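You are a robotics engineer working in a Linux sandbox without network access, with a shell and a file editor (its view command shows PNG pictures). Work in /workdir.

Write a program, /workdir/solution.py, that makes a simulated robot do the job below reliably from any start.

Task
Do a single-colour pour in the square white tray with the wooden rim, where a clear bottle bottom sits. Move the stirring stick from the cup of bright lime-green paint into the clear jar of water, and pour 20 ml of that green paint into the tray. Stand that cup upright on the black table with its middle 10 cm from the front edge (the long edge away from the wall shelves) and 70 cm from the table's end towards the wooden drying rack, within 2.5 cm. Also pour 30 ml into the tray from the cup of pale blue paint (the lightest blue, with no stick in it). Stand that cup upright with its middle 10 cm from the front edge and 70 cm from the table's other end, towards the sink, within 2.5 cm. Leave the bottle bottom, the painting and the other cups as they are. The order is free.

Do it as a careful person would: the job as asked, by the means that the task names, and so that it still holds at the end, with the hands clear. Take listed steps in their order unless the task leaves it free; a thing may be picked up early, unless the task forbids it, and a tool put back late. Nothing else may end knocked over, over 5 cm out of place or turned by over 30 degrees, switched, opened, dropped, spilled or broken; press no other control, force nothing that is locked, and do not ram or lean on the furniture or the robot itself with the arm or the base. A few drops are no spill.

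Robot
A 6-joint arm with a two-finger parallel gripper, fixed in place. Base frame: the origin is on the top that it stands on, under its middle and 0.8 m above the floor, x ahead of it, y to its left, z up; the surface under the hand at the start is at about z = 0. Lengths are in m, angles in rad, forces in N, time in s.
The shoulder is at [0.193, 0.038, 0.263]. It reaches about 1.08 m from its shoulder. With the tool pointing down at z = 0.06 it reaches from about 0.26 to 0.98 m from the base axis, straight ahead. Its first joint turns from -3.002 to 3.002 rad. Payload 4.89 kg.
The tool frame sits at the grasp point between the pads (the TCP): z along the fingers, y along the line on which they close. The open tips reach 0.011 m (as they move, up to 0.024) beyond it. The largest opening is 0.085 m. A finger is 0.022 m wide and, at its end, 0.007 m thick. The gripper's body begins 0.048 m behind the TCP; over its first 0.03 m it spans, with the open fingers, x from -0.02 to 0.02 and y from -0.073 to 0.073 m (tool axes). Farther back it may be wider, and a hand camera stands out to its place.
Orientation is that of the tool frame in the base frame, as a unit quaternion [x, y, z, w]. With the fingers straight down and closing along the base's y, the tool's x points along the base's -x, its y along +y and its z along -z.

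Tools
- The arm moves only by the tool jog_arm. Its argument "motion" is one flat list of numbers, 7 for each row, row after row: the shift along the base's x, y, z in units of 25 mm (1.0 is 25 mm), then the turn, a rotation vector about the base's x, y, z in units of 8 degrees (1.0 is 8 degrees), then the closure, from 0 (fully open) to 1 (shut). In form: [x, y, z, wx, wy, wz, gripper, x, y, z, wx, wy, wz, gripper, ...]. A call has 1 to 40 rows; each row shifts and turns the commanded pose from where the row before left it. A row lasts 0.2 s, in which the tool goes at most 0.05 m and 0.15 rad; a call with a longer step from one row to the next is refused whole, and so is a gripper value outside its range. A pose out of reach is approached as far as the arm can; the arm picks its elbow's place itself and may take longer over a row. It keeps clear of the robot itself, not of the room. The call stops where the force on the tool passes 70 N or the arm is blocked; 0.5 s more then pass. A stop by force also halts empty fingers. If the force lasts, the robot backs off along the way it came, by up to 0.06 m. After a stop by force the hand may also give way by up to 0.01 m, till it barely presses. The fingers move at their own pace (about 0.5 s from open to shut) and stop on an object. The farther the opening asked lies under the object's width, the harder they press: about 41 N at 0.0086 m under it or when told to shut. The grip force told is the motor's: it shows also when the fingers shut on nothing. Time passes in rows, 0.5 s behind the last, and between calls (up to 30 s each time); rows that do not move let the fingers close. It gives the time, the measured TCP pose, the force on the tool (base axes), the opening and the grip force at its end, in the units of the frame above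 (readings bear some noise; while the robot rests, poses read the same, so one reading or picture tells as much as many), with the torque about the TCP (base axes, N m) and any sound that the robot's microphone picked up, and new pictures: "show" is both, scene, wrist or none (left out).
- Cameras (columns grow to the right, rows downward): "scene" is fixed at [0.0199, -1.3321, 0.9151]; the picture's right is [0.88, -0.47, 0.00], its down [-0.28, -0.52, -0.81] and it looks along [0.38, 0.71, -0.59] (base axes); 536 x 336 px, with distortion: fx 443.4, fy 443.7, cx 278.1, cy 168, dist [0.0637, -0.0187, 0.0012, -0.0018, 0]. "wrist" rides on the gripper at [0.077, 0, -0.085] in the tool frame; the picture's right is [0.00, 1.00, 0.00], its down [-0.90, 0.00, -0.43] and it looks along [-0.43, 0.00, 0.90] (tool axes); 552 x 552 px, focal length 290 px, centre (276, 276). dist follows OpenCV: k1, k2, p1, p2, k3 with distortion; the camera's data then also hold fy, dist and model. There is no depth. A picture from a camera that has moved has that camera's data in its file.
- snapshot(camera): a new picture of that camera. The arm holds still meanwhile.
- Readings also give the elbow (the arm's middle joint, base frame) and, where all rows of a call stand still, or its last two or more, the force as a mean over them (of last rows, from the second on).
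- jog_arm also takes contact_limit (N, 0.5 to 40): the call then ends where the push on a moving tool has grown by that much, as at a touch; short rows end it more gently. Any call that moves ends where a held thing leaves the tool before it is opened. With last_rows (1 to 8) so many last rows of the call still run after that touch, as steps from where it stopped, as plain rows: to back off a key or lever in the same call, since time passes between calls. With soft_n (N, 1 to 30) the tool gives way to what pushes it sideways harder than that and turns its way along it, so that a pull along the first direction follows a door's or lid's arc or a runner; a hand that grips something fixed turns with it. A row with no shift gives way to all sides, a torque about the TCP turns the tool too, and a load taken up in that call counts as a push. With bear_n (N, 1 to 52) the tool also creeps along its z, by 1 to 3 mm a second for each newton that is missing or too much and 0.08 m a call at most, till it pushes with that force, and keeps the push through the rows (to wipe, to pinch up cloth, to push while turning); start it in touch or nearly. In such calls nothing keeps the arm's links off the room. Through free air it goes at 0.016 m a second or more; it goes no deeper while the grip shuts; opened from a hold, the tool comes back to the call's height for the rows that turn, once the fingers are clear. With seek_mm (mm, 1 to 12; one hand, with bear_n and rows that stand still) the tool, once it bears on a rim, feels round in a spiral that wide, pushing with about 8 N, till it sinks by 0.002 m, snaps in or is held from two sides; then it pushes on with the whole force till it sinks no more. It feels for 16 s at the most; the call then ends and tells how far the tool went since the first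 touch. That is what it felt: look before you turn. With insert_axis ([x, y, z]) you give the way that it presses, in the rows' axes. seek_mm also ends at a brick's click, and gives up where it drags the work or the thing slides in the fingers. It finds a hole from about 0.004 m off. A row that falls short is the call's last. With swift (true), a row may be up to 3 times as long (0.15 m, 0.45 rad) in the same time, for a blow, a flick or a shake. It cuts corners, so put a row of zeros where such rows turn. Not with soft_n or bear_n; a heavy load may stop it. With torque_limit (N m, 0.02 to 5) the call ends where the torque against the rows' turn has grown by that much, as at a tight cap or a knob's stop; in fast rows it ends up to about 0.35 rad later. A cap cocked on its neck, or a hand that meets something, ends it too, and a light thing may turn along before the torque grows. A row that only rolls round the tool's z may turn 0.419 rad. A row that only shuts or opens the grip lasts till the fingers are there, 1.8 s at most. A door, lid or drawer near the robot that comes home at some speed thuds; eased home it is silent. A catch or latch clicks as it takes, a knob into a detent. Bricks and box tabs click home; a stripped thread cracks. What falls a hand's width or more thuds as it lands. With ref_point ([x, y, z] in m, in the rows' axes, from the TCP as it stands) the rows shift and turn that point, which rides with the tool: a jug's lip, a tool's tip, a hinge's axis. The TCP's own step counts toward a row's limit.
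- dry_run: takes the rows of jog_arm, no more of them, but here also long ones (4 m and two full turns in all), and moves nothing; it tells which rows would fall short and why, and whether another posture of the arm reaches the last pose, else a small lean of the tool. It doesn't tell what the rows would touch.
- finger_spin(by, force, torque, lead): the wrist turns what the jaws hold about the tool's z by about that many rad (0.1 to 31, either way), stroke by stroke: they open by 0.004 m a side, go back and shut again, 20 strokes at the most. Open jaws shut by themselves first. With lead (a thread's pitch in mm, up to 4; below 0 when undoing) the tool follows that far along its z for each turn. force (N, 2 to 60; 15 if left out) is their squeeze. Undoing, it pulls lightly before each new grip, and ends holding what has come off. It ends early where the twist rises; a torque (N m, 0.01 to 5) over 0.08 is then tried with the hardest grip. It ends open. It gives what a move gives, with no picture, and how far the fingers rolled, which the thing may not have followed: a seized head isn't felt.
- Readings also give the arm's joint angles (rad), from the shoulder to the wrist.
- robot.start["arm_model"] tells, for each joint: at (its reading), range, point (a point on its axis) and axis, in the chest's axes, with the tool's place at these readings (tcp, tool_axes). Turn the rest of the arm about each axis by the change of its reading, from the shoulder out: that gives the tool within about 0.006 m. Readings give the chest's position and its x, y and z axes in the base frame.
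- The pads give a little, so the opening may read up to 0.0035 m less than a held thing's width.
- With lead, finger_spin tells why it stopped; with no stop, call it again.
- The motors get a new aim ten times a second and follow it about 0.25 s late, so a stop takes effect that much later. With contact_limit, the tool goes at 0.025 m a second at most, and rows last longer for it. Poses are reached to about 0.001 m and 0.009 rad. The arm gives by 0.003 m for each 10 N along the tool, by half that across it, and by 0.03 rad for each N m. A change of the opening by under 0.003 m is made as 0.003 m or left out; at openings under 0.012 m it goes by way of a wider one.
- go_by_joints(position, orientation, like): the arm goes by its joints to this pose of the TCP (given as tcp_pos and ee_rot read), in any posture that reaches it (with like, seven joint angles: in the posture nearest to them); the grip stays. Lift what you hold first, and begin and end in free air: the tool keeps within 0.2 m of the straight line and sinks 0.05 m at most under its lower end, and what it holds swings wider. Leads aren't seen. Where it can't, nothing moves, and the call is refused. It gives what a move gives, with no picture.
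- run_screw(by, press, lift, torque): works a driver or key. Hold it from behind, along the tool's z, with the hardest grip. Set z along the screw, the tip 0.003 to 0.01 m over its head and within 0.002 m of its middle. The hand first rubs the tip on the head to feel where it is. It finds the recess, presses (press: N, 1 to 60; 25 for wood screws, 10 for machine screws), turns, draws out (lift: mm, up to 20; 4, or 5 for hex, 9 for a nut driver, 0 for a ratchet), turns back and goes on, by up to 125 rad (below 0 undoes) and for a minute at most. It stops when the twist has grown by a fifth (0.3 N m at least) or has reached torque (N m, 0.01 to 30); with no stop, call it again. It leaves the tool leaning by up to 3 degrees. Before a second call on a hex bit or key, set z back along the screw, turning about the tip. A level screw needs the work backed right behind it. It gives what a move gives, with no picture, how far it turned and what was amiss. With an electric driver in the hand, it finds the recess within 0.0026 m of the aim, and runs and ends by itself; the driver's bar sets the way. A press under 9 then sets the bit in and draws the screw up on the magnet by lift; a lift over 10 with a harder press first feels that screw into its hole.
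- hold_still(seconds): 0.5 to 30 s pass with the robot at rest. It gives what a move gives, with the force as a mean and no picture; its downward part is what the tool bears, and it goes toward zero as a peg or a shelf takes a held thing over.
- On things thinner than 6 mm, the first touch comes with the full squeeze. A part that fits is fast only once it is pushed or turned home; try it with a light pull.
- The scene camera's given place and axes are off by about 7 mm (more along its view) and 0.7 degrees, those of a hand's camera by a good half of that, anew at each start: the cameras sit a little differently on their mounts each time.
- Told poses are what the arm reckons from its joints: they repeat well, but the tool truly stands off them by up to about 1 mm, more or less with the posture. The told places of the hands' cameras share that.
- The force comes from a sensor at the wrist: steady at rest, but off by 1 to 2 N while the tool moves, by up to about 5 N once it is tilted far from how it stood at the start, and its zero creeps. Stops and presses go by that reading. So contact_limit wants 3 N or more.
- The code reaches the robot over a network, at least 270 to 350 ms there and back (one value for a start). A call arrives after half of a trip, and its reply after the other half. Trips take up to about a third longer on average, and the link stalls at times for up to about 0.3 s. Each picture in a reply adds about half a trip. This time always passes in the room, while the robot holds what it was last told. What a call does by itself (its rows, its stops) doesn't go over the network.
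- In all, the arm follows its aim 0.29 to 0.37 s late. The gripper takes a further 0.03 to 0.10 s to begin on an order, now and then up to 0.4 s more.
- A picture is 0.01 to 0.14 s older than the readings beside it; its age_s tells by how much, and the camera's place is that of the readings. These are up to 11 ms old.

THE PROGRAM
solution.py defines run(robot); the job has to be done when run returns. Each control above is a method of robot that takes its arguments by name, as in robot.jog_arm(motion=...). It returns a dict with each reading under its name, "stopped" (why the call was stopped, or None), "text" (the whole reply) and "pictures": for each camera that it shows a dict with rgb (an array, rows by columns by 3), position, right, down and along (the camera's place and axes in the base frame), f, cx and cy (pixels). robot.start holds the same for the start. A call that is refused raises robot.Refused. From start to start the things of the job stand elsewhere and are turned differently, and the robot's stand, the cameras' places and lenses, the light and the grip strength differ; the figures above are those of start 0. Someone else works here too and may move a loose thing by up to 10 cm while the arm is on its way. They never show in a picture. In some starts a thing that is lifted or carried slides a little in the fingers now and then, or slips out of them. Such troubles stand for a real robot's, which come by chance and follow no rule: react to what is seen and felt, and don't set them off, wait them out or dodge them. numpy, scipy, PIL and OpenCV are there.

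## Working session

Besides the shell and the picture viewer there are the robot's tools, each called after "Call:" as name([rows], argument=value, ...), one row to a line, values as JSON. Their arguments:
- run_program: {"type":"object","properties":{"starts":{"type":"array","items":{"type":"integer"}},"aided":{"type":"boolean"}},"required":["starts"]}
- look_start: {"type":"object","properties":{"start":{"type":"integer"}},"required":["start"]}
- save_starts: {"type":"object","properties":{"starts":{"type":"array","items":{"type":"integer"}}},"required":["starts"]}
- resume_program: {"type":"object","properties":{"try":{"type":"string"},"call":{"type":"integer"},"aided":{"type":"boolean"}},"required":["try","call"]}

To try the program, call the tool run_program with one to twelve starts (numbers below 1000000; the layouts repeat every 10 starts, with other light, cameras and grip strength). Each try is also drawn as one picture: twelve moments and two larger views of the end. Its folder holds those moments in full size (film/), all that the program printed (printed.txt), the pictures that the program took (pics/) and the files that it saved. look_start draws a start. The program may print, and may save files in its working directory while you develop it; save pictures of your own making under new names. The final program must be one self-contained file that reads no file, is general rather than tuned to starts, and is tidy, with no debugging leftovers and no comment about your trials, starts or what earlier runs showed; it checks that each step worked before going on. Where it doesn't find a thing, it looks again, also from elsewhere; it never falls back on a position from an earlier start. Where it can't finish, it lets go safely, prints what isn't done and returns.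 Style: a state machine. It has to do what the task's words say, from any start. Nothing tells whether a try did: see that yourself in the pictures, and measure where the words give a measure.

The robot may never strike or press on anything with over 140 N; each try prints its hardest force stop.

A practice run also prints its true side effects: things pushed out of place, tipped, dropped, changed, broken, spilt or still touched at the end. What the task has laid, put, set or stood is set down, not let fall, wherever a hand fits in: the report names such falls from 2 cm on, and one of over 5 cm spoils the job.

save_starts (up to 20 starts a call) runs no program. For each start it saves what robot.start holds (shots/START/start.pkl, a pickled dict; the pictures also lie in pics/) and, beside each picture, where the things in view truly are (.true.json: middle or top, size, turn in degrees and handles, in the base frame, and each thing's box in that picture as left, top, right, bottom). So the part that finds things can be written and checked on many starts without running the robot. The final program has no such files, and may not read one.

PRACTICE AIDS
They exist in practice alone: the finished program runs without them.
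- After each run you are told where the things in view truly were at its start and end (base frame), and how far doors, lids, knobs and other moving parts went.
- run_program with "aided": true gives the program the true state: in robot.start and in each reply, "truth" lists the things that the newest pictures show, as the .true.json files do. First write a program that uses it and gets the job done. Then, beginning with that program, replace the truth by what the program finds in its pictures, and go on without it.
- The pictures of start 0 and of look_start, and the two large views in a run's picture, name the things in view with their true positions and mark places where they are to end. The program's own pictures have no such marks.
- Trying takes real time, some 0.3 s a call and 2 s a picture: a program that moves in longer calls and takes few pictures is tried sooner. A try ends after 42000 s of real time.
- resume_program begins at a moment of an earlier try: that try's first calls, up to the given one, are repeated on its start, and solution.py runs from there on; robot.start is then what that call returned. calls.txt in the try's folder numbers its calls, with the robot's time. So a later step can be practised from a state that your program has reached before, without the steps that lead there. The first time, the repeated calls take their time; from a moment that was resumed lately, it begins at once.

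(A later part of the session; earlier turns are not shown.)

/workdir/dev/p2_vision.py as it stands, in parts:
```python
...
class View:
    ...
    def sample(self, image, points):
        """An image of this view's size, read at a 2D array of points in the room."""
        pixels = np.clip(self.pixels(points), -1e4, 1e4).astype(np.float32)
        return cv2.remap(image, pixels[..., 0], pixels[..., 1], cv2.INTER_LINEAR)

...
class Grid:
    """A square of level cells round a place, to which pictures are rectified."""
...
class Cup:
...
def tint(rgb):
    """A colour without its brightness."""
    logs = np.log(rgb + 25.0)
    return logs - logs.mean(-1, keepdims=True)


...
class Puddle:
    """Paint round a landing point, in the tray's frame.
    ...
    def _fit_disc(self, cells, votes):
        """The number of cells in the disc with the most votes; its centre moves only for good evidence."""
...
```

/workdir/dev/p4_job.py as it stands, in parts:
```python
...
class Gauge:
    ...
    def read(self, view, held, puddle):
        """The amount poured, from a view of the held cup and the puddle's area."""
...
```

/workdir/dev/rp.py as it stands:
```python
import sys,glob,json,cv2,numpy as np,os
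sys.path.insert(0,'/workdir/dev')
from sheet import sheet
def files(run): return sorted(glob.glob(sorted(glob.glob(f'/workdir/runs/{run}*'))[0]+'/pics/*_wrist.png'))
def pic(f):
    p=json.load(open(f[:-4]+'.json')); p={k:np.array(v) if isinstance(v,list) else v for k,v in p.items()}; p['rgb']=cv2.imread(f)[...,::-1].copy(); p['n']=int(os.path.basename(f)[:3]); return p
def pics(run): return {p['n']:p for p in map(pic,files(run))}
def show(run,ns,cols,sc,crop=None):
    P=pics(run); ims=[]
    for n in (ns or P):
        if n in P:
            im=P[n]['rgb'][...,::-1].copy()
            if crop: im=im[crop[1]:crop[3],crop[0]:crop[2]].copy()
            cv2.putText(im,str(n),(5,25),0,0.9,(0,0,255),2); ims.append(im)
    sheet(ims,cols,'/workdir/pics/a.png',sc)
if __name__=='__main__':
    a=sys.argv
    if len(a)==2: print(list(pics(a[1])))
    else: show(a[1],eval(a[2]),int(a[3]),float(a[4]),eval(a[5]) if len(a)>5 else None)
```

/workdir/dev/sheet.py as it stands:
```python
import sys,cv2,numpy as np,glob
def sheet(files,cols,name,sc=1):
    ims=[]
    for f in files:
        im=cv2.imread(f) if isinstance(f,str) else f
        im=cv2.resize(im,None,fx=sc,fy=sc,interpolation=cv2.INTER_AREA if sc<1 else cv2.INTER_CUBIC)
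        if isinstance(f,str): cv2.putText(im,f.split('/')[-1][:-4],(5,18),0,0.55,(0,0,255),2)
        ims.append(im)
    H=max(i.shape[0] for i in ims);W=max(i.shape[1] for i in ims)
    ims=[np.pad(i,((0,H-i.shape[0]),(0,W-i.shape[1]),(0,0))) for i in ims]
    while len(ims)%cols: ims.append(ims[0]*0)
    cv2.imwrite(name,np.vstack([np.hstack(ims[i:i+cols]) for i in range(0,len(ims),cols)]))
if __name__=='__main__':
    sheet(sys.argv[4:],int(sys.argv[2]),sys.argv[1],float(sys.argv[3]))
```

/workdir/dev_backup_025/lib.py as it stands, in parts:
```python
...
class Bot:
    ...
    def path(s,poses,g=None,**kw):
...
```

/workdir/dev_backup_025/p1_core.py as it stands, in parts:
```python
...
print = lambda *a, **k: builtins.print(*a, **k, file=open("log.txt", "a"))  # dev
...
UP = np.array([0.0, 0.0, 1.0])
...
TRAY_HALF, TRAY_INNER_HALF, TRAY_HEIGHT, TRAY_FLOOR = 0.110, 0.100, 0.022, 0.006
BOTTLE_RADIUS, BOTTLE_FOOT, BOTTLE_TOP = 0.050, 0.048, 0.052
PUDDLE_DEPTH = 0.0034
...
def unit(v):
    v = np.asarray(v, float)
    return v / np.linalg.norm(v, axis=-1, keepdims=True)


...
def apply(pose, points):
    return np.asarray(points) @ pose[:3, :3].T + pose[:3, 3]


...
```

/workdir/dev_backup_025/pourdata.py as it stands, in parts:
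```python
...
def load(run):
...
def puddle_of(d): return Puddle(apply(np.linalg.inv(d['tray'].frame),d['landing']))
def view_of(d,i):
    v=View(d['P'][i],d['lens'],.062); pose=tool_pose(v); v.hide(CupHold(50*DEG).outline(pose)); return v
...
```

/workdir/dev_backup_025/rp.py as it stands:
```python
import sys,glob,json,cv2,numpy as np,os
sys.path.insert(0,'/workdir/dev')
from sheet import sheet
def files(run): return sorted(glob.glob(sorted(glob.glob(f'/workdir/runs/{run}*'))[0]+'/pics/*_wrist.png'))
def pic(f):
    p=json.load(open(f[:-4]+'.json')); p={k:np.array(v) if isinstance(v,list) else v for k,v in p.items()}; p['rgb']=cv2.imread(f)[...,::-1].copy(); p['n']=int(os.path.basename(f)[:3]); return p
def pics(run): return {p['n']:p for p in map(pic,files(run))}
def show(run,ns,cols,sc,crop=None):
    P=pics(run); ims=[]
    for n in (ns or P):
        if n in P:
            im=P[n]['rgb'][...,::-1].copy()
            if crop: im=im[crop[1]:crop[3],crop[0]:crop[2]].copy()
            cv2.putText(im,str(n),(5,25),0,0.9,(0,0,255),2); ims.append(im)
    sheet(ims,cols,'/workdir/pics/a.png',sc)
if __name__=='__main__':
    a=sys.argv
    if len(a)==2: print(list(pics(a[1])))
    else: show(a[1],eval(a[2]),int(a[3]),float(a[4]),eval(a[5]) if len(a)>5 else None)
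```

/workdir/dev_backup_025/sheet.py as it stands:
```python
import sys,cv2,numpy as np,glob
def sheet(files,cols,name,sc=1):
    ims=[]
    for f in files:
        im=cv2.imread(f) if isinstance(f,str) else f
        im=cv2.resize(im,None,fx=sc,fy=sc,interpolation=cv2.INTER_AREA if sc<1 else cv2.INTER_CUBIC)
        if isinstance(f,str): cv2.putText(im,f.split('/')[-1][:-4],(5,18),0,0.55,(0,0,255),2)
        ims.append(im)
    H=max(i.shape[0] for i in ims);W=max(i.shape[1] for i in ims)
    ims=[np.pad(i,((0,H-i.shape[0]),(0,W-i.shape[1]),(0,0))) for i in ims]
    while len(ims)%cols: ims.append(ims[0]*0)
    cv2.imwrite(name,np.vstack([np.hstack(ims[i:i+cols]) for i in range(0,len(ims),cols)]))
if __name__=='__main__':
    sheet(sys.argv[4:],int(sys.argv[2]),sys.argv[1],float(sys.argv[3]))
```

Call:
run_program(starts=[22,20,29,115,131,109,156,112,133,142], aided=true)

```text
start 22: the program ran to its end; ended at 429 s after 245 calls; force stops 0; side effects: none; picture: runs/029_start22/film.png
truly, at the start (base frame, m): green stirring stick middle [0.569, -0.086, 0.053], turned -60.0 degrees; rinse water jar middle [0.47, -0.32, 0.05], turned -154.0 degrees; green paint cup middle [0.563, -0.076, 0.04], turned -45.0 degrees; lipped pouring panel middle [0.552, -0.509, 0.011], turned -45.0 degrees; painting table middle [0.778, -0.283, -0.4], turned -45.0 degrees; pale blue paint cup middle [0.924, -0.451, 0.04], turned -45.0 degrees; turquoise stirring stick middle [0.381, 0.017, 0.053], turned 58.0 degrees; turquoise paint cup middle [0.375, 0.007, 0.04], turned -45.0 degrees
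truly, at the end (base frame, m): rinse water jar middle [0.47, -0.32, 0.05], turned -154.0 degrees; green paint cup middle [0.317, -0.391, 0.04], turned -105.0 degrees; lipped pouring panel middle [0.552, -0.509, 0.011], turned -45.0 degrees; painting table middle [0.778, -0.283, -0.4], turned -45.0 degrees; pale blue paint cup middle [0.668, -0.741, 0.04], turned -83.0 degrees; spare bottle bottom middle [0.551, -0.508, 0.029], turned -45.0 degrees; painting spatula middle [0.82, -0.493, 0.01], turned -124.0 degrees; aqua stirring stick middle [0.905, -0.634, 0.053], turned -62.0 degrees; aqua paint cup middle [0.9, -0.623, 0.04], turned -45.0 degrees; blue paint cup middle [0.911, -0.54, 0.04], turned -45.0 degrees; blue stirring stick middle [0.928, -0.533, 0.056], turned 10.0 degrees

start 20: the program ran to its end; ended at 435 s after 250 calls; force stops 0; side effects: none; picture: runs/029_start20/film.png
truly, at the start (base frame, m): rinse water jar middle [0.401, -0.364, 0.05], turned 84.0 degrees; green paint cup middle [0.563, -0.146, 0.04], turned -45.0 degrees; lipped pouring panel middle [0.552, -0.58, 0.011], turned -45.0 degrees; painting table middle [0.778, -0.353, -0.4], turned -45.0 degrees; pale blue paint cup middle [0.924, -0.522, 0.04], turned -45.0 degrees
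truly, at the end (base frame, m): rinse water jar middle [0.401, -0.364, 0.05], turned 84.0 degrees; green paint cup middle [0.318, -0.46, 0.04], turned -89.0 degrees; lipped pouring panel middle [0.552, -0.58, 0.011], turned -45.0 degrees; painting table middle [0.778, -0.353, -0.4], turned -45.0 degrees; pale blue paint cup middle [0.672, -0.812, 0.04], turned -75.0 degrees; spare bottle bottom middle [0.551, -0.579, 0.029], turned -45.0 degrees; painting spatula middle [0.82, -0.563, 0.01], turned -124.0 degrees; aqua stirring stick middle [0.905, -0.704, 0.053], turned -62.0 degrees; aqua paint cup middle [0.9, -0.694, 0.04], turned -45.0 degrees; blue paint cup middle [0.911, -0.61, 0.04], turned -45.0 degrees; blue stirring stick middle [0.928, -0.603, 0.056], turned 10.0 degrees; teal paint cup middle [0.996, -0.581, 0.04], turned -45.0 degrees; teal stirring stick middle [1.006, -0.588, 0.053], turned -32.0 degrees

start 29: the program ran to its end; ended at 411 s after 248 calls; force stops 0; side effects: none; picture: runs/029_start29/film.png
truly, at the start (base frame, m): green stirring stick middle [0.937, -0.342, 0.053], turned 165.0 degrees; rinse water jar middle [1.001, -0.171, 0.05], turned 104.0 degrees; green paint cup middle [0.948, -0.345, 0.04], turned -180.0 degrees; lipped pouring panel middle [0.65, -0.03, 0.011], turned -180.0 degrees; painting table middle [0.65, -0.35, -0.4], turned -180.0 degrees; pale blue paint cup middle [0.427, -0.334, 0.04], turned -180.0 degrees; white stirring stick middle [0.372, -0.414, 0.057], turned 105.0 degrees; white paint cup middle [0.376, -0.433, 0.04], turned 180.0 degrees; teal stirring stick middle [0.323, -0.345, 0.053], turned -167.0 degrees; teal paint cup middle [0.334, -0.343, 0.04], turned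 180.0 degrees; clean cup middle [0.44, -0.65, 0.04], turned -180.0 degrees; medium pump middle [0.28, -0.759, 0.199], slid to -0.0 (shut 0.0, open 0.025); blue stirring stick middle [0.367, -0.279, 0.056], turned -125.0 degrees; clean cup middle [0.53, -0.68, 0.04], turned -180.0 degrees; blue paint cup middle [0.374, -0.262, 0.04], turned -180.0 degrees; pump collar middle [0.28, -0.775, 0.085], turned -180.0 degrees
truly, at the end (base frame, m): rinse water jar middle [1.001, -0.171, 0.05], turned 104.0 degrees; green paint cup middle [0.901, 0.05, 0.04], turned -151.0 degrees; lipped pouring panel middle [0.65, -0.03, 0.011], turned -180.0 degrees; painting table middle [0.65, -0.35, -0.4], turned -180.0 degrees; pale blue paint cup middle [0.4, 0.053, 0.04], turned 120.0 degrees; painting spatula middle [0.472, -0.231, 0.01], turned 101.0 degrees; aqua paint cup middle [0.323, -0.195, 0.04], turned 180.0 degrees; blue paint cup middle [0.374, -0.262, 0.04], turned -180.0 degrees; blue stirring stick middle [0.367, -0.279, 0.056], turned -125.0 degrees; spare bottle bottom middle [0.652, -0.03, 0.029], turned -180.0 degrees; teal paint cup middle [0.334, -0.343, 0.04], turned 180.0 degrees; white paint cup middle [0.376, -0.433, 0.04], turned 180.0 degrees; plastic paint spreader middle [0.12, -0.32, 0.005], turned -110.0 degrees
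truly, parts that move: medium pump slides from 0 (shut) to 25 (open) mm: -0 at the start, -0 to -0 on the way, -0 at the end; torch igniter slides from 0 (shut) to 5 (open) mm: -0 at the start, -0 to -0 on the way, -0 at the end; torch gas knob turns from 0 (shut) to 90 (open) degrees: 0 at the start, 0 to 0 on the way, 0 at the end

start 115: the program ran to its end; ended at 446 s after 267 calls; force stops 0; side effects: none; picture: runs/029_start115/film.png
truly, at the start (base frame, m): rinse water jar middle [0.463, -0.184, 0.05], turned 110.0 degrees; green paint cup middle [0.563, -0.076, 0.04], turned -45.0 degrees; lipped pouring panel middle [0.552, -0.509, 0.011], turned -45.0 degrees; painting table middle [0.778, -0.283, -0.4], turned -45.0 degrees; pale blue paint cup middle [0.924, -0.451, 0.04], turned -45.0 degrees
truly, at the end (base frame, m): rinse water jar middle [0.463, -0.184, 0.05], turned 110.0 degrees; green paint cup middle [0.317, -0.391, 0.04], turned -105.0 degrees; lipped pouring panel middle [0.552, -0.509, 0.011], turned -45.0 degrees; painting table middle [0.778, -0.283, -0.4], turned -45.0 degrees; pale blue paint cup middle [0.67, -0.747, 0.04], turned -82.0 degrees; painting spatula middle [0.82, -0.493, 0.01], turned -124.0 degrees; aqua stirring stick middle [0.905, -0.634, 0.053], turned -62.0 degrees; aqua paint cup middle [0.9, -0.623, 0.04], turned -45.0 degrees; spare bottle bottom middle [0.551, -0.508, 0.029], turned -45.0 degrees; blue paint cup middle [0.911, -0.54, 0.04], turned -45.0 degrees; blue stirring stick middle [0.928, -0.533, 0.056], turned 10.0 degrees; teal stirring stick middle [1.006, -0.517, 0.053], turned -32.0 degrees; teal paint cup middle [0.996, -0.51, 0.04], turned -45.0 degrees

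start 131: the program ran to its end; ended at 520 s after 305 calls; force stops 0; side effects: none; picture: runs/029_start131/film.png
truly, at the start (base frame, m): green stirring stick middle [0.569, -0.086, 0.053], turned -60.0 degrees; rinse water jar middle [0.453, -0.34, 0.05], turned 50.0 degrees; green paint cup middle [0.563, -0.076, 0.04], turned -45.0 degrees; lipped pouring panel middle [0.552, -0.509, 0.011], turned -45.0 degrees; painting table middle [0.778, -0.283, -0.4], turned -45.0 degrees; pale blue paint cup middle [0.924, -0.452, 0.04], turned -45.0 degrees; turquoise stirring stick middle [0.381, 0.017, 0.053], turned 58.0 degrees; turquoise paint cup middle [0.375, 0.007, 0.04], turned -45.0 degrees; spare bottle bottom middle [0.55, -0.508, 0.029], turned -45.0 degrees; wet painting middle [0.747, -0.242, 0.015], turned -43.0 degrees
truly, at the end (base frame, m): rinse water jar middle [0.453, -0.34, 0.05], turned 50.0 degrees; green paint cup middle [0.317, -0.39, 0.04], turned 38.0 degrees; lipped pouring panel middle [0.552, -0.509, 0.011], turned -45.0 degrees; painting table middle [0.778, -0.283, -0.4], turned -45.0 degrees; pale blue paint cup middle [0.671, -0.745, 0.04], turned -79.0 degrees; painting spatula middle [0.82, -0.493, 0.01], turned -124.0 degrees; aqua stirring stick middle [0.905, -0.634, 0.053], turned -62.0 degrees; aqua paint cup middle [0.9, -0.624, 0.04], turned -45.0 degrees; spare bottle bottom middle [0.55, -0.508, 0.029], turned -45.0 degrees; blue paint cup middle [0.911, -0.54, 0.04], turned -45.0 degrees; blue stirring stick middle [0.928, -0.533, 0.056], turned 10.0 degrees; teal paint cup middle [0.996, -0.511, 0.04], turned -45.0 degrees

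start 109: the program ran to its end; ended at 456 s after 272 calls; force stops 0; side effects: none; picture: runs/029_start109/film.png
truly, at the start (base frame, m): green stirring stick middle [0.937, -0.342, 0.053], turned 165.0 degrees; rinse water jar middle [1.001, -0.171, 0.05], turned 104.0 degrees; green paint cup middle [0.948, -0.345, 0.04], turned -180.0 degrees; lipped pouring panel middle [0.65, -0.03, 0.011], turned -180.0 degrees; painting table middle [0.65, -0.35, -0.4], turned -180.0 degrees; pale blue paint cup middle [0.427, -0.334, 0.04], turned -180.0 degrees; white stirring stick middle [0.372, -0.414, 0.057], turned 105.0 degrees; teal stirring stick middle [0.323, -0.345, 0.053], turned -167.0 degrees; blue stirring stick middle [0.367, -0.279, 0.056], turned -125.0 degrees; white paint cup middle [0.376, -0.433, 0.04], turned 180.0 degrees; teal paint cup middle [0.334, -0.343, 0.04], turned 180.0 degrees; blue paint cup middle [0.374, -0.262, 0.04], turned -180.0 degrees; aqua stirring stick middle [0.312, -0.191, 0.053], turned 163.0 degrees; aqua paint cup middle [0.323, -0.195, 0.04], turned 180.0 degrees; clean cup middle [0.44, -0.65, 0.04], turned -180.0 degrees; plastic paint spreader middle [0.12, -0.32, 0.005], turned -110.0 degrees
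truly, at the end (base frame, m): green stirring stick middle [0.997, -0.171, 0.05], turned 117.0 degrees; rinse water jar middle [1.001, -0.171, 0.05], turned 104.0 degrees; green paint cup middle [0.899, 0.052, 0.04], turned -156.0 degrees; lipped pouring panel middle [0.65, -0.03, 0.011], turned -180.0 degrees; painting table middle [0.65, -0.35, -0.4], turned -180.0 degrees; pale blue paint cup middle [0.4, 0.049, 0.04], turned -75.0 degrees; spare bottle bottom middle [0.652, -0.03, 0.029], turned -180.0 degrees; painting spatula middle [0.472, -0.231, 0.01], turned 101.0 degrees; aqua stirring stick middle [0.312, -0.191, 0.053], turned 163.0 degrees; aqua paint cup middle [0.323, -0.195, 0.04], turned 180.0 degrees; blue paint cup middle [0.374, -0.262, 0.04], turned -180.0 degrees; blue stirring stick middle [0.367, -0.279, 0.056], turned -125.0 degrees; teal paint cup middle [0.334, -0.343, 0.04], turned 180.0 degrees; teal stirring stick middle [0.323, -0.345, 0.053], turned -167.0 degrees
truly, parts that move: torch igniter slides from 0 (shut) to 5 (open) mm: -0 at the start, -0 to -0 on the way, -0 at the end; torch gas knob turns from 0 (shut) to 90 (open) degrees: 0 at the start, 0 to 0 on the way, 0 at the end

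start 156: the program ran to its end; ended at 422 s after 245 calls; force stops 0; side effects: none; picture: runs/029_start156/film.png
truly, at the start (base frame, m): green stirring stick middle [0.569, -0.086, 0.053], turned -60.0 degrees; rinse water jar middle [0.4, -0.159, 0.05], turned -66.0 degrees; green paint cup middle [0.563, -0.076, 0.04], turned -45.0 degrees; lipped pouring panel middle [0.552, -0.509, 0.011], turned -45.0 degrees; painting table middle [0.778, -0.283, -0.4], turned -45.0 degrees; pale blue paint cup middle [0.924, -0.452, 0.04], turned -45.0 degrees; painted bottle bottom middle [0.662, 0.003, 0.023], turned -28.0 degrees; turquoise stirring stick middle [0.381, 0.017, 0.053], turned 58.0 degrees; turquoise paint cup middle [0.375, 0.007, 0.04], turned -45.0 degrees; teal paint bottle cap middle [0.904, 0.175, 0.131], turned -53.0 degrees
truly, at the end (base frame, m): green paint cup middle [0.318, -0.39, 0.04], turned -105.0 degrees; lipped pouring panel middle [0.552, -0.509, 0.011], turned -45.0 degrees; painting table middle [0.778, -0.283, -0.4], turned -45.0 degrees; pale blue paint cup middle [0.668, -0.737, 0.04], turned -83.0 degrees; spare bottle bottom middle [0.55, -0.508, 0.029], turned -45.0 degrees; painting spatula middle [0.82, -0.493, 0.01], turned -124.0 degrees; aqua stirring stick middle [0.905, -0.634, 0.053], turned -62.0 degrees; aqua paint cup middle [0.9, -0.624, 0.04], turned -45.0 degrees; blue paint cup middle [0.911, -0.54, 0.04], turned -45.0 degrees; blue stirring stick middle [0.928, -0.533, 0.056], turned 10.0 degrees

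start 112: the program ran to its end; ended at 445 s after 247 calls; force stops 0; side effects: none; picture: runs/029_start112/film.png
truly, at the start (base frame, m): green stirring stick middle [0.569, -0.086, 0.053], turned -60.0 degrees; rinse water jar middle [0.47, -0.32, 0.05], turned -154.0 degrees; green paint cup middle [0.563, -0.076, 0.04], turned -45.0 degrees; lipped pouring panel middle [0.552, -0.509, 0.011], turned -45.0 degrees; painting table middle [0.778, -0.283, -0.4], turned -45.0 degrees; pale blue paint cup middle [0.924, -0.452, 0.04], turned -45.0 degrees; painted bottle bottom middle [0.662, 0.003, 0.023], turned -28.0 degrees; turquoise stirring stick middle [0.381, 0.017, 0.053], turned 58.0 degrees; turquoise paint cup middle [0.375, 0.007, 0.04], turned -45.0 degrees; navy stirring stick middle [0.326, 0.128, 0.053], turned 105.0 degrees; navy paint cup middle [0.329, 0.117, 0.04], turned -45.0 degrees; wet painting middle [0.747, -0.242, 0.015], turned -43.0 degrees; teal paint bottle cap middle [0.904, 0.175, 0.131], turned -53.0 degrees; navy paint bottle cap middle [0.788, 0.308, 0.131], turned -45.0 degrees; blue paint bottle cap middle [0.857, 0.252, 0.131], turned -58.0 degrees
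truly, at the end (base frame, m): green stirring stick middle [0.472, -0.322, 0.051], turned -98.0 degrees; rinse water jar middle [0.47, -0.32, 0.05], turned -154.0 degrees; green paint cup middle [0.322, -0.388, 0.04], turned -97.0 degrees; lipped pouring panel middle [0.552, -0.509, 0.011], turned -45.0 degrees; painting table middle [0.778, -0.283, -0.4], turned -45.0 degrees; pale blue paint cup middle [0.67, -0.735, 0.04], turned -82.0 degrees; spare bottle bottom middle [0.55, -0.508, 0.029], turned -45.0 degrees; painting spatula middle [0.82, -0.493, 0.01], turned -124.0 degrees; aqua stirring stick middle [0.905, -0.634, 0.053], turned -62.0 degrees; aqua paint cup middle [0.9, -0.624, 0.04], turned -45.0 degrees; blue paint cup middle [0.911, -0.54, 0.04], turned -45.0 degrees; blue stirring stick middle [0.928, -0.533, 0.056], turned 10.0 degrees

start 133: the program ran to its end; ended at 496 s after 280 calls; force stops 0; side effects: none; picture: runs/029_start133/film.png
truly, at the start (base frame, m): green stirring stick middle [0.569, -0.086, 0.053], turned -60.0 degrees; rinse water jar middle [0.448, -0.213, 0.05], turned -17.0 degrees; green paint cup middle [0.563, -0.076, 0.04], turned -45.0 degrees; lipped pouring panel middle [0.552, -0.509, 0.011], turned -45.0 degrees; painting table middle [0.778, -0.283, -0.4], turned -45.0 degrees; pale blue paint cup middle [0.924, -0.452, 0.04], turned -45.0 degrees; spare bottle bottom middle [0.55, -0.508, 0.029], turned -45.0 degrees
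truly, at the end (base frame, m): green stirring stick middle [0.447, -0.215, 0.05], turned -62.0 degrees; rinse water jar middle [0.448, -0.213, 0.05], turned -17.0 degrees; green paint cup middle [0.317, -0.391, 0.04], turned -105.0 degrees; lipped pouring panel middle [0.552, -0.509, 0.011], turned -45.0 degrees; painting table middle [0.778, -0.283, -0.4], turned -45.0 degrees; pale blue paint cup middle [0.671, -0.751, 0.04], turned -83.0 degrees; aqua stirring stick middle [0.905, -0.634, 0.053], turned -62.0 degrees; painting spatula middle [0.82, -0.493, 0.01], turned -124.0 degrees; aqua paint cup middle [0.9, -0.624, 0.04], turned -45.0 degrees; spare bottle bottom middle [0.55, -0.508, 0.029], turned -45.0 degrees; blue paint cup middle [0.911, -0.54, 0.04], turned -45.0 degrees; blue stirring stick middle [0.928, -0.533, 0.056], turned 10.0 degrees; teal stirring stick middle [1.006, -0.518, 0.053], turned -32.0 degrees; teal paint cup middle [0.996, -0.511, 0.04], turned -45.0 degrees
truly, parts that move: spinner plate turns from 0 (shut) to 360 (open) degrees: 0 at the start, 0 to 0 on the way, 0 at the end

start 142: the program ran to its end; ended at 431 s after 250 calls; force stops 0; side effects: none; picture: runs/029_start142/film.png
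truly, at the start (base frame, m): green stirring stick middle [0.569, -0.086, 0.053], turned -60.0 degrees; rinse water jar middle [0.47, -0.32, 0.05], turned -154.0 degrees; green paint cup middle [0.563, -0.076, 0.04], turned -45.0 degrees; lipped pouring panel middle [0.552, -0.509, 0.011], turned -45.0 degrees; painting table middle [0.778, -0.283, -0.4], turned -45.0 degrees; pale blue paint cup middle [0.924, -0.451, 0.04], turned -45.0 degrees; spare bottle bottom middle [0.551, -0.508, 0.029], turned -45.0 degrees
truly, at the end (base frame, m): green stirring stick middle [0.474, -0.321, 0.05], turned -80.0 degrees; rinse water jar middle [0.47, -0.32, 0.05], turned -154.0 degrees; green paint cup middle [0.317, -0.39, 0.04], turned -104.0 degrees; lipped pouring panel middle [0.552, -0.509, 0.011], turned -45.0 degrees; painting table middle [0.778, -0.283, -0.4], turned -45.0 degrees; pale blue paint cup middle [0.672, -0.746, 0.04], turned -82.0 degrees; aqua stirring stick middle [0.905, -0.634, 0.053], turned -62.0 degrees; painting spatula middle [0.82, -0.493, 0.01], turned -124.0 degrees; aqua paint cup middle [0.9, -0.623, 0.04], turned -45.0 degrees; spare bottle bottom middle [0.551, -0.508, 0.029], turned -45.0 degrees; blue paint cup middle [0.911, -0.54, 0.04], turned -45.0 degrees; blue stirring stick middle [0.928, -0.533, 0.056], turned 10.0 degrees; teal stirring stick middle [1.006, -0.517, 0.053], turned -32.0 degrees; teal paint cup middle [0.996, -0.51, 0.04], turned -45.0 degrees; white stirring stick middle [1.02, -0.434, 0.057], turned -120.0 degrees
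```

```bash
cd /workdir && cat > dev/seq.py <<'EOF'
import glob,re,sys
for f in sorted(glob.glob(f'/workdir/runs/{sys.argv[1]}_*/log.txt')):
    t=open(f).read(); parts=t.split('] aim_cup\n')[1:]
    print(f[14:-8],'|',[l[:90] for l in t.splitlines() if re.match(r'\w+: |Not done',l)], 'stick',[round(float(x),2) for x in re.findall(r'green Cup.*?score=([\d.]+)',t)],'jar',[round(float(x),2) for x in re.findall(r'stick in jar.*?score=([\d.]+)',t)],[(round(float(a)),round(float(b),2)) for a,b in re.findall(r'  cup Cup.*?hue=([\d.]+), saturation=([\d.]+)',t)])
    for p in parts:
        p=re.split(r'\] (?:stand_cup|recover)',p)[0]
        seq=[]
        for m in re.finditer(r'poured ([-\d.]+) flow|poured \[(.*?)\]',p):
            if m[1]:
                if float(m[1])!=0: seq.append('%.0f'%float(m[1]))
            else: seq.append('[%s]'%' '.join(m[2].split()))
        print('     ',('thin ' if 'thin True' in p else 'thick ')+' '.join(seq), 'area',re.findall(r'area ([\d.]+)',p)[-1:])
EOF
python3 dev/seq.py 029
```

```text
029_start109 | ['put_stick: the jar is not under the stick'] stick [0.77] jar [0.62] [(102, 0.99), (201, 0.45)]
      thick 2 6 10 12 13 15 16 17 [18.7 18.8 18.8 18.8] area ['55.4']
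      thick 5 4 11 12 15 17 19 20 22 23 23 24 25 26 27 28 [28.2 29.5 29.5 29.5] area ['0.0']
029_start112 | [] stick [0.71] jar [0.59] [(104, 0.99), (201, 0.46)]
      thick 3 6 9 11 13 15 16 17 [19.3 19.3 19.3 19.5] area ['57.3']
      thick 4 7 10 12 13 16 19 21 22 24 25 26 26 27 28 [29.7 29.7 29.8 29.8] area ['87.6']
029_start115 | [] stick [0.72] jar [0.57] [(104, 0.99), (201, 0.47)]
      thick 5 11 14 16 17 19 [21. 21. 21. 21.] area ['61.8']
      thick 4 8 10 12 13 15 17 19 21 22 23 24 24 26 26 27 28 [28.7 29.2 29.6 30.1] area ['88.5']
029_start131 | ['pick_stick: a move ended early: stopped in row 6: the held thing left the tool; the comman'] stick [0.74, 0.75] jar [0.58] [(102, 0.99), (200, 0.45)]
      thick 3 6 10 12 13 14 16 16 18 [19.3 19.6 20.1 20.1] area ['59.1']
      thick 6 11 6 14 9 9 10 11 21 [23.7 21.4 0. 0.] 24 [0. 23.4 0. 23.3] 23 24 24 24 24 24 23 24 25 27 28 [29.1 30. 30.4 30.6] area ['89.9']
029_start133 | [] stick [0.72] jar [0.57] [(103, 0.99), (201, 0.45)]
      thick 2 5 8 10 12 14 15 17 [19.4 19.4 19.4 19.4] area ['57.0']
      thick 3 6 9 10 11 14 16 17 19 20 21 22 23 24 25 26 26 27 27 28 [29.8 30.1 30.1 30.3] area ['89.1']
029_start142 | [] stick [0.72] jar [0.65] [(103, 0.99), (201, 0.46)]
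      thick 2 6 9 12 14 15 17 [19.8 20.3 20.3 20.3] area ['58.1']
      thick 4 8 9 11 13 15 18 20 21 22 24 24 26 26 27 28 [29.4 30.3 30.3 30.5] area ['89.7']
029_start156 | [] stick [0.74] jar [0.62] [(104, 1.0), (201, 0.45)]
      thick 4 10 13 15 17 [17.5 18. 18. 18.] area ['52.9']
      thin 1 2 4 6 7 9 11 12 15 16 18 20 21 23 24 26 27 28 30 [29.5 30. 29.5 29.] area ['55.3']
029_start20 | [] stick [0.76] jar [0.61] [(104, 1.0), (201, 0.46)]
      thick 4 11 14 15 17 18 [19.4 20.3 20.9 20.9] area ['61.5']
      thin 1 3 5 6 8 8 12 14 15 17 19 21 22 24 26 27 29 [27.2 29. 27.2 24.8] area ['61.8']
029_start22 | [] stick [0.72] jar [0.58] [(103, 0.99), (201, 0.45)]
      thick 2 5 7 9 11 14 15 17 [18. 19.4 19.4 19.4] area ['56.3']
      thin -1 1 4 6 7 8 9 10 13 15 16 19 20 22 24 25 27 28 29 31 [30.8 30.8 29.8 31.7] area ['52.6']
029_start29 | [] stick [0.65] jar [0.44] [(102, 0.99), (200, 0.44)]
      thick 2 6 8 10 12 14 15 16 18 [19.2 19.8 19.8 20.1] area ['59.0']
      thin 2 2 4 6 7 9 11 12 14 15 18 18 20 22 23 25 26 28 28 31 [29.1 29.1 29.1 28.9] area ['42.8']
```

```bash
cd /workdir && python3 dev/rp.py 029_start131; grep -n "area" runs/029_start131/log.txt | tail -42 | cut -c1-130
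```

```text
[0, 2, 5, 7, 10, 13, 16, 18, 21, 23, 26, 28, 31, 42, 45, 47, 55, 65, 67, 70, 72, 76, 81, 83, 85, 88, 90, 92, 94, 97, 99, 101, 103, 105, 107, 110, 112, 114, 116, 118, 121, 123, 125, 127, 129, 131, 134, 136, 138, 140, 142, 144, 146, 149, 151, 153, 155, 157, 159, 161, 164, 166, 168, 173, 181, 183, 185, 189, 193, 195, 198, 201, 203, 206, 208, 210, 212, 214, 216, 218, 220, 222, 225, 227, 229, 231, 233, 235, 237, 239, 241, 244, 246, 248, 250, 252, 254, 256, 258, 260, 262, 264, 267, 269, 271, 273, 275, 277, 280, 282, 284, 287, 289, 292, 294, 296, 298, 300, 302, 304, 306, 308, 311, 313, 315, 317, 319, 321, 327, 333, 335, 337, 340, 342]
108:      area 0.0 rim 0.54      film 0.59 level 64.8    378.7 tilt 64.6 poured 0.0 flow 0.00
109:      area 0.0 rim 0.54      film 0.58 level 64.8    380.7 tilt 65.7 poured 0.0 flow 0.00
110:      area 0.0 rim 0.55      film 0.62 level 47.3    382.8 tilt 66.8 poured 0.0 flow 0.00
111:      area 0.0 rim 0.54      film 0.63 level 46.1    384.8 tilt 68.0 poured 0.0 flow 0.00
112:      area 0.0 rim 0.55      film 0.62 level 46.3    386.7 tilt 69.1 poured 0.0 flow 0.00
113:      area 0.0 rim 0.54      film 0.64 level 48.9    388.7 tilt 70.1 poured 0.0 flow 0.00
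114:      area 0.0 rim 0.55      film -0.19 level 49.2    390.6 tilt 71.2 poured 0.0 flow 0.00
115:      area 0.0 rim 0.53      film -0.03 level 53.4    392.6 tilt 72.3 poured 0.0 flow 0.00
116:      area 0.0 rim 0.53      film 0.21 level 40.6    394.6 tilt 73.4 poured 0.0 flow 0.00
117:      area 16.6 rim 0.54      film -0.14 level 37.9  thin False scatter 10 full 45.6    396.5 tilt 74.5 poured 5.7 flow 2.98
118:      area 31.2 rim 0.53    398.5 tilt 74.5 poured 10.6 flow 2.47
119:      area 7.5 rim 0.53    400.4 tilt 74.5 poured 5.7 flow 0.00
120:      area 40.1 rim 0.52    402.3 tilt 75.3 poured 13.6 flow 4.20
121:      area 27.0 rim 0.53    404.3 tilt 75.3 poured 9.2 flow 0.00
122:      area 25.3 rim 0.52    406.3 tilt 76.2 poured 9.2 flow 0.00
123:      area 29.8 rim 0.52    408.2 tilt 77.1 poured 10.1 flow 0.50
124:      area 31.7 rim 0.51    410.1 tilt 78.0 poured 10.8 flow 0.33
125:      area 63.0 rim 0.51    412.0 tilt 78.8 poured 21.4 flow 5.60
127:      area 69.7 rim 0.53
128:      area 0.0 rim 0.50
129:      area 0.0 rim 0.50
130:      area 0.0 rim 0.50
133:      area 69.1 rim 0.50    425.9 tilt 79.5 poured 23.5 flow 19.58
135:      area 0.0 rim 0.51
136:      area 68.7 rim 0.53
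137:      area 0.0 rim 0.51
138:      area 68.5 rim 0.51
141:      area 68.5 rim 0.52    440.0 tilt 80.2 poured 23.3 flow 0.00
142:      area 69.1 rim 0.52    441.9 tilt 80.7 poured 23.5 flow 0.11
143:      area 69.1 rim 0.52    443.8 tilt 81.6 poured 23.5 flow 0.00
144:      area 69.1 rim 0.52    445.7 tilt 82.4 poured 23.5 flow 0.00
145:      area 69.1 rim 0.52    447.6 tilt 83.3 poured 23.5 flow 0.00
146:      area 66.6 rim 0.52    449.4 tilt 84.1 poured 23.5 flow 0.00
147:      area 66.9 rim 0.52    451.4 tilt 84.9 poured 22.8 flow 0.00
148:      area 69.7 rim 0.51    453.4 tilt 85.8 poured 23.7 flow 0.48
149:      area 74.3 rim 0.51    455.3 tilt 86.7 poured 25.3 flow 0.82
150:      area 78.8 rim 0.52    457.3 tilt 87.6 poured 26.8 flow 0.76
151:      area 83.9 rim 0.52    459.2 tilt 88.5 poured 28.5 flow 0.90
153:      area 85.5 rim 0.51
154:      area 88.3 rim 0.52
155:      area 89.4 rim 0.52
156:      area 89.9 rim 0.54
```

```bash
cd /workdir && python3 dev/rp.py 029_start131 '[252,254,256,258,260,262,264,267,269,271,273,275,277,280,282,284,287,289,292,321]' 5 0.75 '(60,0,490,330)'
```

```text
(no output)
```

View /workdir/pics/a.png

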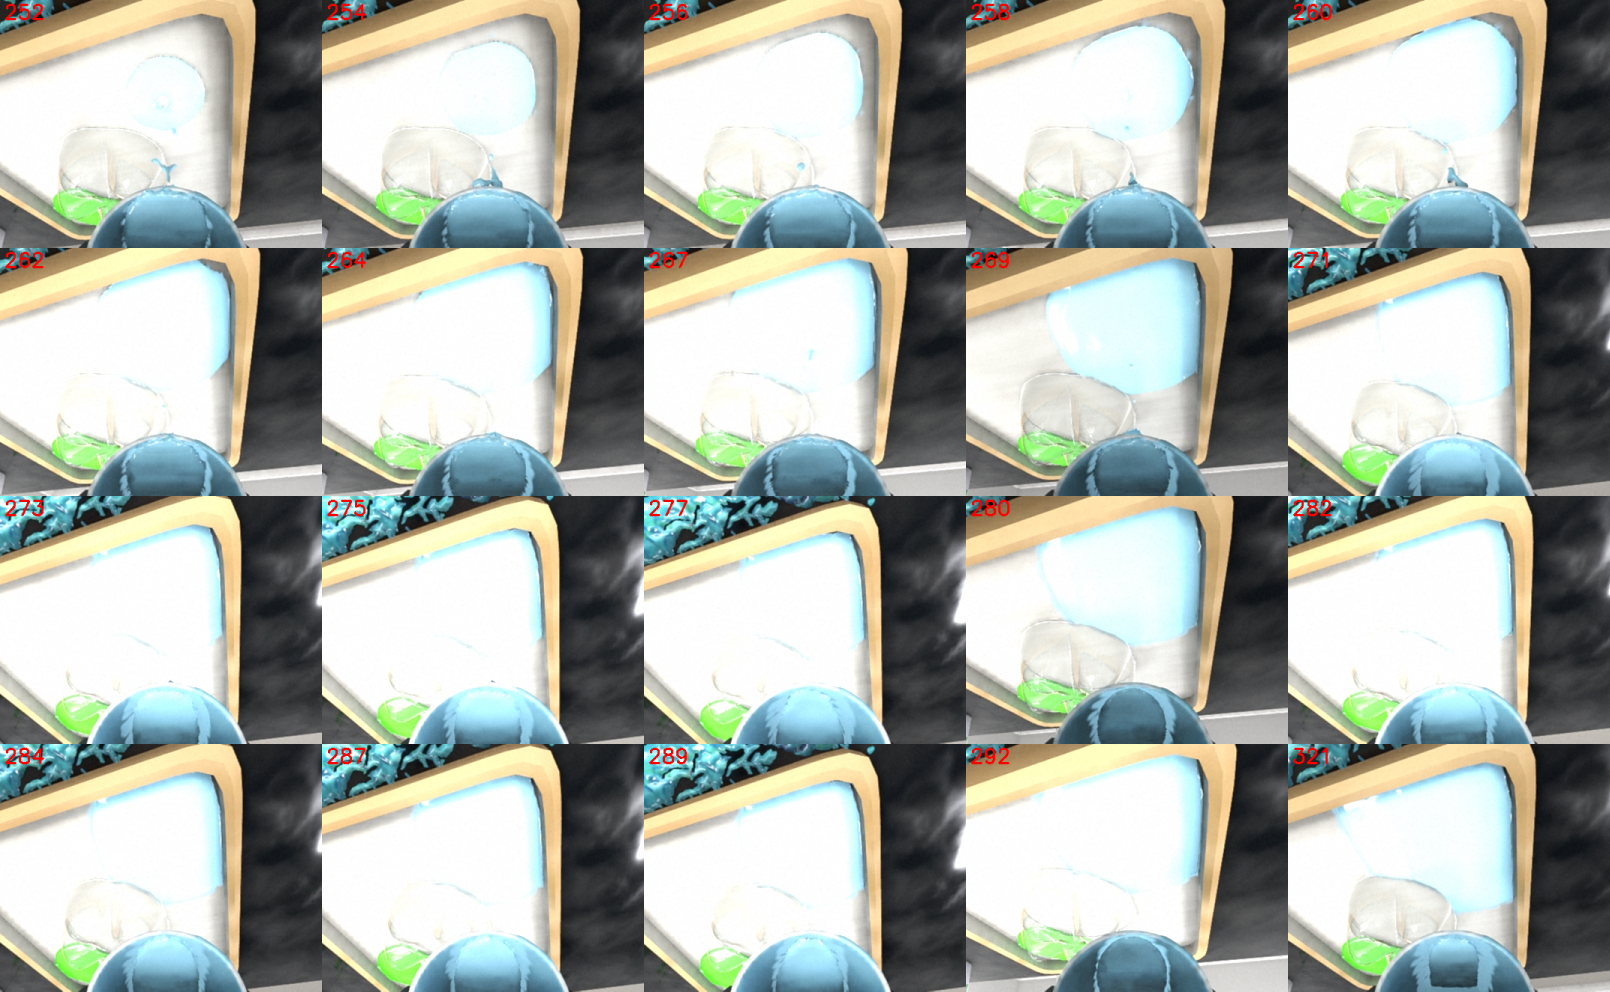

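```bash
cd /workdir && cat dev/t2.py | head -30; cat > dev/t_pud5.py <<'EOF'
import sys;sys.path.insert(0,'/workdir/dev')
from pourdata import *
import p2_vision as V, pickle
np.set_printoptions(linewidth=220,suppress=True)
out=[]
for run in ('029_start131','029_start109','029_start133','029_start115','029_start112','029_start142','024_start2','024_start19'):
    for d in load(run):
        if not d['ns']: continue
        p=puddle_of(d); rows=[]
        for i in range(len(d['ns'])):
            if i<len(d['ns'])-1 and max(d['area'][:i+4])==0: continue
            v=view_of(d,i); grid=Grid(np.zeros(3),TRAY_INNER_HALF,0.00125); tray=d['tray']
            cells = grid.points + (TRAY_FLOOR + PUDDLE_DEPTH / 2) * UP
            radius, ahead = np.linalg.norm(grid.points, axis=-1), grid.points @ unit(p.landing)
            floor = (radius > BOTTLE_FOOT) & (ahead > -0.04)
            sight = apply(np.linalg.inv(tray.frame), v.place) - cells
            at_rim = cells + sight * (TRAY_HEIGHT - cells[..., 2:]) / sight[..., 2:]
            rgb = v.sample(cv2.GaussianBlur(v.raw, (0, 0), 0.8), apply(tray.frame, cells))
            shown = (floor & (v.sample(v.open, apply(tray.frame, cells)) > 0.99) & (radius > BOTTLE_FOOT + 0.004) & (np.maximum(np.abs(at_rim), np.abs(cells))[..., :2].max(-1) < TRAY_INNER_HALF - 0.003))
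            rows.append(dict(n=d['ns'][i],rgb=rgb,shown=shown,bare=shown&(ahead<.01),floor=floor,cells=cells,old=d['area'][i]))
        out.append(dict(run=run,k=d['k'],hue=(d['hue'].hue,d['hue'].saturation),landing=p.landing,rows=rows))
        print(run,d['k'],len(rows),np.array([(r['rgb'][r['shown']].min(1)>250).mean()*100 for r in rows]).round().astype(int))
pickle.dump(out,open('/tmp/pud.pkl','wb'))
EOF
python3 dev/t_pud5.py
```

```text
import sys,time;sys.path.insert(0,'/workdir/dev')
from rp import *
from p4_job import *
from builtins import print
np.set_printoptions(precision=1,suppress=True,linewidth=200)
def lens_for(P):
    lens=Lens(); V=[View(P[n],lens) for n in list(P)[1:10]]
    cups=find_cups(V[:5],np.array([.6,-.25]),.7); calibrate(lens,V,[c.place for c in cups]); return lens
def tool_pose(v):
    ax=v.told_axes@CAMERA_AXES.T
    return make_pose(v.told_place-ax@CAMERA_PLACE,ax)
if __name__=='__main__':
    run=sys.argv[1]; P=pics(run); lens=lens_for(P); lean=np.zeros(3)
    for n in eval(sys.argv[2]):
        if n not in P: continue
        v=View(P[n],lens,.062); hold=CupHold(50*DEG); t=time.time(); e=hold.cup_pose(tool_pose(v)); cup=held_cup(v,e); t1=time.time()
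        if cup is None: print(n,None); continue
        sc,V,l=paint_in_cup(v,cup,lean); lean=(lean+l)/2
        print(n,'tilt %.1f'%(np.arccos(e[2,2])/DEG),apply(np.linalg.inv(e),cup.pose[:3,3])*1000,'k %.3f %.2f'%(cup.squash,cup.score),'| %.2f V %.1f'%(sc,V),l/DEG,'t %.2f %.2f'%(t1-t,time.time()-t1))
029_start131 0 16 [ 8 51 51 54 42 54 43 52 46 56 51 46 48 46 61 47]
029_start131 1 36 [81 64 86 85 54 53 75 60 67 83 83 80 13 67 88 87 85 37 87 78 85 83 84 68 66 51 65 41 35 32 49 65 48 70 82 79]
029_start109 0 15 [82 75 76 62 46 72 59 63 66 39 62 56 52 63 64]
029_start109 1 23 [76 66 87 87 38 71 34 73 49 36 53 70 43 71 48 45 53 59 53 46 47 44 52]
029_start133 0 15 [ 8  0  0  0 34  0 31  0  6 18  1  0  2  0  2]
029_start133 1 27 [ 0  0  0  0  0  0  0  0  0 14  0 10  0  0  9 12  6 15  5  0  0  7  0  9  0  5  5]
029_start115 0 13 [0 0 0 0 0 0 0 1 0 0 0 0 0]
029_start115 1 24 [0 0 0 0 0 0 0 0 0 0 0 0 0 0 0 0 0 0 0 0 0 0 0 0]
029_start112 0 15 [0 0 0 0 0 0 0 0 0 0 0 0 0 0 0]
029_start112 1 22 [ 0  0  0  0  0  0  0  0  0  0  0  0  0  0  0  0  0  0  3  0  0 12]
029_start142 0 14 [0 0 0 0 0 0 0 0 0 0 0 0 0 0]
029_start142 1 23 [0 0 0 0 0 0 0 0 0 0 0 0 0 0 0 1 0 0 0 0 0 0 0]
024_start2 0 14 [13  6 46 53  8  9  7 13 20 11 11 20  0  0]
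024_start2 1 22 [0 0 7 0 6 0 1 0 2 6 0 4 7 4 0 6 6 5 0 5 3 3]
024_start19 0 16 [0 0 0 0 0 4 0 0 0 0 0 0 0 0 0 0]
024_start19 2 25 [0 0 0 0 0 0 0 0 0 0 0 1 0 1 0 0 0 1 2 0 0 0 3 0 0]
```

```bash
cd /workdir && cat > dev/t_pud6.py <<'EOF'
import sys,pickle;sys.path.insert(0,'/workdir/dev')
from t2 import *
data=pickle.load(open('/tmp/pud.pkl','rb'))
def votes(rgb, shown, bare, cup, burnt):
    colour = cv2.cvtColor(np.float32([[[cup.hue, cup.saturation, 200]]]), cv2.COLOR_HSV2RGB)[0, 0]
    strength, absorbed = tint(rgb) @ unit(tint(colour)), rgb[..., colour.argmin()]
    cast = np.percentile(strength[bare], 40)
    strength -= max(cast, cast / 2)
    least = max(0.035, 0.11 * np.linalg.norm(tint(colour)), 0.2 * np.percentile(strength[shown], 98))
    paint = cv2.medianBlur((shown & (strength > least) & (absorbed < 250)).astype(np.uint8), 3)
    enclosed = cv2.morphologyEx(paint, cv2.MORPH_CLOSE, cv2.getStructuringElement(cv2.MORPH_ELLIPSE, (35, 35)), borderValue=0)
    bleached = (strength > 0.01) | (absorbed > 244)
    if burnt is None: return np.select([paint > 0, ~shown | (enclosed > 0), bleached], [1.0, -0.02, -0.1], -0.5)
    gone=(absorbed>250)|((rgb.max(-1)>252)&(strength>.01))
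    return np.select([paint > 0, gone&shown, ~shown | (enclosed > 0), bleached], [1.0, burnt, -0.02, -0.1], -0.5)
def series(d,gain,burnt):
    p=Puddle(d['landing']); cup=Cup(None,*d['hue']); rng=np.random.default_rng(1); out=[]
    for r in d['rows']:
        g=gain*np.exp(rng.normal()*.06*(gain>1)); rgb=np.minimum(r['rgb']*g,255)
        out.append(p._fit_disc(r['cells'][r['floor']],votes(rgb,r['shown'],r['bare'],cup,burnt)[r['floor']])*.125**2)
    return np.array(out)
if __name__=='__main__':
  for d in data:
    if d['k']==0 and d['run'] not in('029_start131',): continue
    print(d['run'],d['k'])
    for gain in ((1,) if d['run'][-3:] in('131','109') else (1,1.3)):
        for b in (None,-.02,-.004): print('  ',gain,str(b).ljust(6),series(d,gain,b).round().astype(int))
EOF
python3 dev/t_pud6.py
```

```text
029_start131 0
   1 None   [ 0  0  0  0  8 19 30 35 39 42 46 48 53 57 58 59]
   1 -0.02  [ 0  0  0  0  8 19 30 35 39 42 46 48 53 57 59 59]
   1 -0.004 [ 0  0  0  0  8 19 30 35 39 42 46 48 53 57 59 59]
029_start131 1
   1 None   [ 0  0  0  0 15 31  8 45 27 25 30 32 63 70  0  0  0 69  0 69  0 68 68 69 69 69 69 67 67 70 74 79 84 85 88 89]
   1 -0.02  [ 0  0  0  0 19 31 18 45 51 27 31 34 63 70 69 68 70 69 67 70 70 71 70 70 70 70 70 67 67 70 75 80 84 87 90 91]
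   1 -0.004 [ 0  0  0  0 24 34 31 45 51 42 37 56 63 70 69 69 71 69 67 71 71 71 71 70 71 70 70 67 67 70 75 80 84 87 90 91]
029_start109 1
   1 None   [ 0  0  0  0 14  8 32 37 44 51 56 59 64 67 69 71 74 76 78 81 83 87 87]
   1 -0.02  [ 0  0  0  0 17 23 32 37 45 51 56 60 64 67 69 72 74 76 78 81 84 87 87]
   1 -0.004 [ 0  0  0  0 17 23 32 37 45 51 56 60 64 67 69 72 74 76 78 81 84 87 87]
029_start133 1
   1 None   [ 0  0  0  0  8 17 25 29 34 40 47 51 56 59 63 66 69 71 73 75 77 80 80 83 88 88 88]
   1 -0.02  [ 0  0  0  0  8 17 25 29 34 40 47 51 56 59 63 66 69 71 73 75 77 80 80 83 88 88 88]
   1 -0.004 [ 0  0  0  0  8 17 25 29 34 40 47 51 56 59 63 66 69 71 73 75 77 80 80 83 88 88 88]
   1.3 None   [ 0  0  0  0  0  0 26  0 37  0 50  0 62 64  0  0  0  0  0 78 80  0  0  0 88 88 88]
   1.3 -0.02  [ 0  0  0  0  0  0 26  4 37  0 51 55 62 64 68 71 73 77 78 80 82 85 85 78 88 88 90]
   1.3 -0.004 [ 0  0  0  0  0  0 26 11 37 40 51 56 62 64 68 71 73 77 78 80 82 85 85 79 88 88 90]
029_start115 1
   1 None   [ 0  0  0  0 15 25 28 34 39 45 51 56 61 63 68 70 72 75 77 79 82 84 86 87]
   1 -0.02  [ 0  0  0  0 15 25 28 34 39 45 51 56 61 63 68 70 72 75 77 79 82 84 86 87]
   1 -0.004 [ 0  0  0  0 15 25 28 34 39 45 51 56 61 63 68 70 72 75 77 79 82 84 87 87]
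   1.3 None   [ 0  0  0  0  0  0  0  0  0  0 17 11 60  0 67  0  0  0 76 77  0  0  0  0]
   1.3 -0.02  [ 0  0  0  0  0  0  0  0  0 11 19 24 60 64 67 71 73 76 79 80 83 86  0  0]
   1.3 -0.004 [ 0  0  0 26  0  0  0  0 10 36 29 27 60 64 67 71 73 76 79 80 83 86  0  0]
029_start112 1
   1 None   [ 0  0  0  0 13 20 28 34 39 48 56 62 66 70 73 76 78 80 82 87 87 88]
   1 -0.02  [ 0  0  0  0 13 20 28 34 39 48 56 62 66 70 73 76 78 80 82 87 87 88]
   1 -0.004 [ 0  0  0  0 13 20 28 34 39 48 56 62 66 70 73 76 78 80 82 87 87 88]
   1.3 None   [ 0  0  0  0  0  0  7  0  0 17 56 58 66 70 72 75 78 80 80 87 87  0]
   1.3 -0.02  [ 0  0  0  0  0  0  8  0  7 42 56 60 66 70 72 76 78 80 83 88 89 87]
   1.3 -0.004 [ 0  0  0  0  0  0 27  0 12 44 56 60 66 70 72 76 78 80 85 88 89 87]
029_start142 1
   1 None   [ 0  0  0  0 12 22 27 32 38 45 52 57 63 66 70 72 76 79 80 83 86 89 89]
   1 -0.02  [ 0  0  0  0 12 22 27 32 38 45 52 57 63 66 70 72 76 79 80 83 86 89 89]
   1 -0.004 [ 0  0  0  0 12 22 27 32 38 45 52 57 63 66 70 72 76 79 80 83 86 89 89]
   1.3 None   [ 0  0  0  0 12 18 27 34 39 45 54 59 65 69 73  0 79 80 83 85 86 90 91]
   1.3 -0.02  [ 0  0  0  0 26 21 27 34 39 46 54 59 66 70 74 76 79 82 85 86 86 90 92]
   1.3 -0.004 [ 0  0  0  0 33 21 27 34 39 46 54 59 66 70 74 76 79 82 85 86 86 90 92]
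024_start2 1
   1 None   [ 0  0  0  0 11 20 27 34 39 46 56 61 66 70 74 76 79 81 84 87 88 88]
   1 -0.02  [ 0  0  0  0 13 20 27 34 39 46 56 61 66 70 74 76 79 81 84 87 88 88]
   1 -0.004 [ 0  0  0  0 13 20 27 34 39 46 56 61 66 70 74 76 79 81 84 87 88 88]
   1.3 None   [ 0  0  0  0  0  0  0  0  1  0 46  0  0 58 66 68 71 74 77  0 80 80]
   1.3 -0.02  [ 0  0  0  0  0  0  0  0  1  9 47 48 53 58 66 68 72 74 77 80 82 82]
   1.3 -0.004 [ 0  0  0  0  0  0  0  0  1 42 53 57 63 67 71 74 77 79 82 85 87 87]
024_start19 2
   1 None   [ 0  0  0  0 16 25 31 38 44 50 55 60 64 68 69 71 73 76 77 80 82 83 85 87 89]
   1 -0.02  [ 0  0  0  0 16 25 31 38 44 50 55 60 64 68 69 71 73 76 77 80 82 83 85 87 89]
   1 -0.004 [ 0  0  0  0 16 25 31 38 44 50 55 60 64 68 69 71 73 76 77 80 82 83 85 87 89]
   1.3 None   [ 0  0  0  0  4 19 31 37 42 50 55 55 64 60 69 68 72 74 77 79 82 82  0 82 89]
   1.3 -0.02  [ 0  0  0  0 21 21 31 37 43 51 57 59 64 67 69 72 73 75 77 80 82 82  0 87 89]
   1.3 -0.004 [ 0  0  0  0 21 21 31 37 43 51 57 59 64 67 69 72 73 75 77 80 82 83  0 87 89]
```

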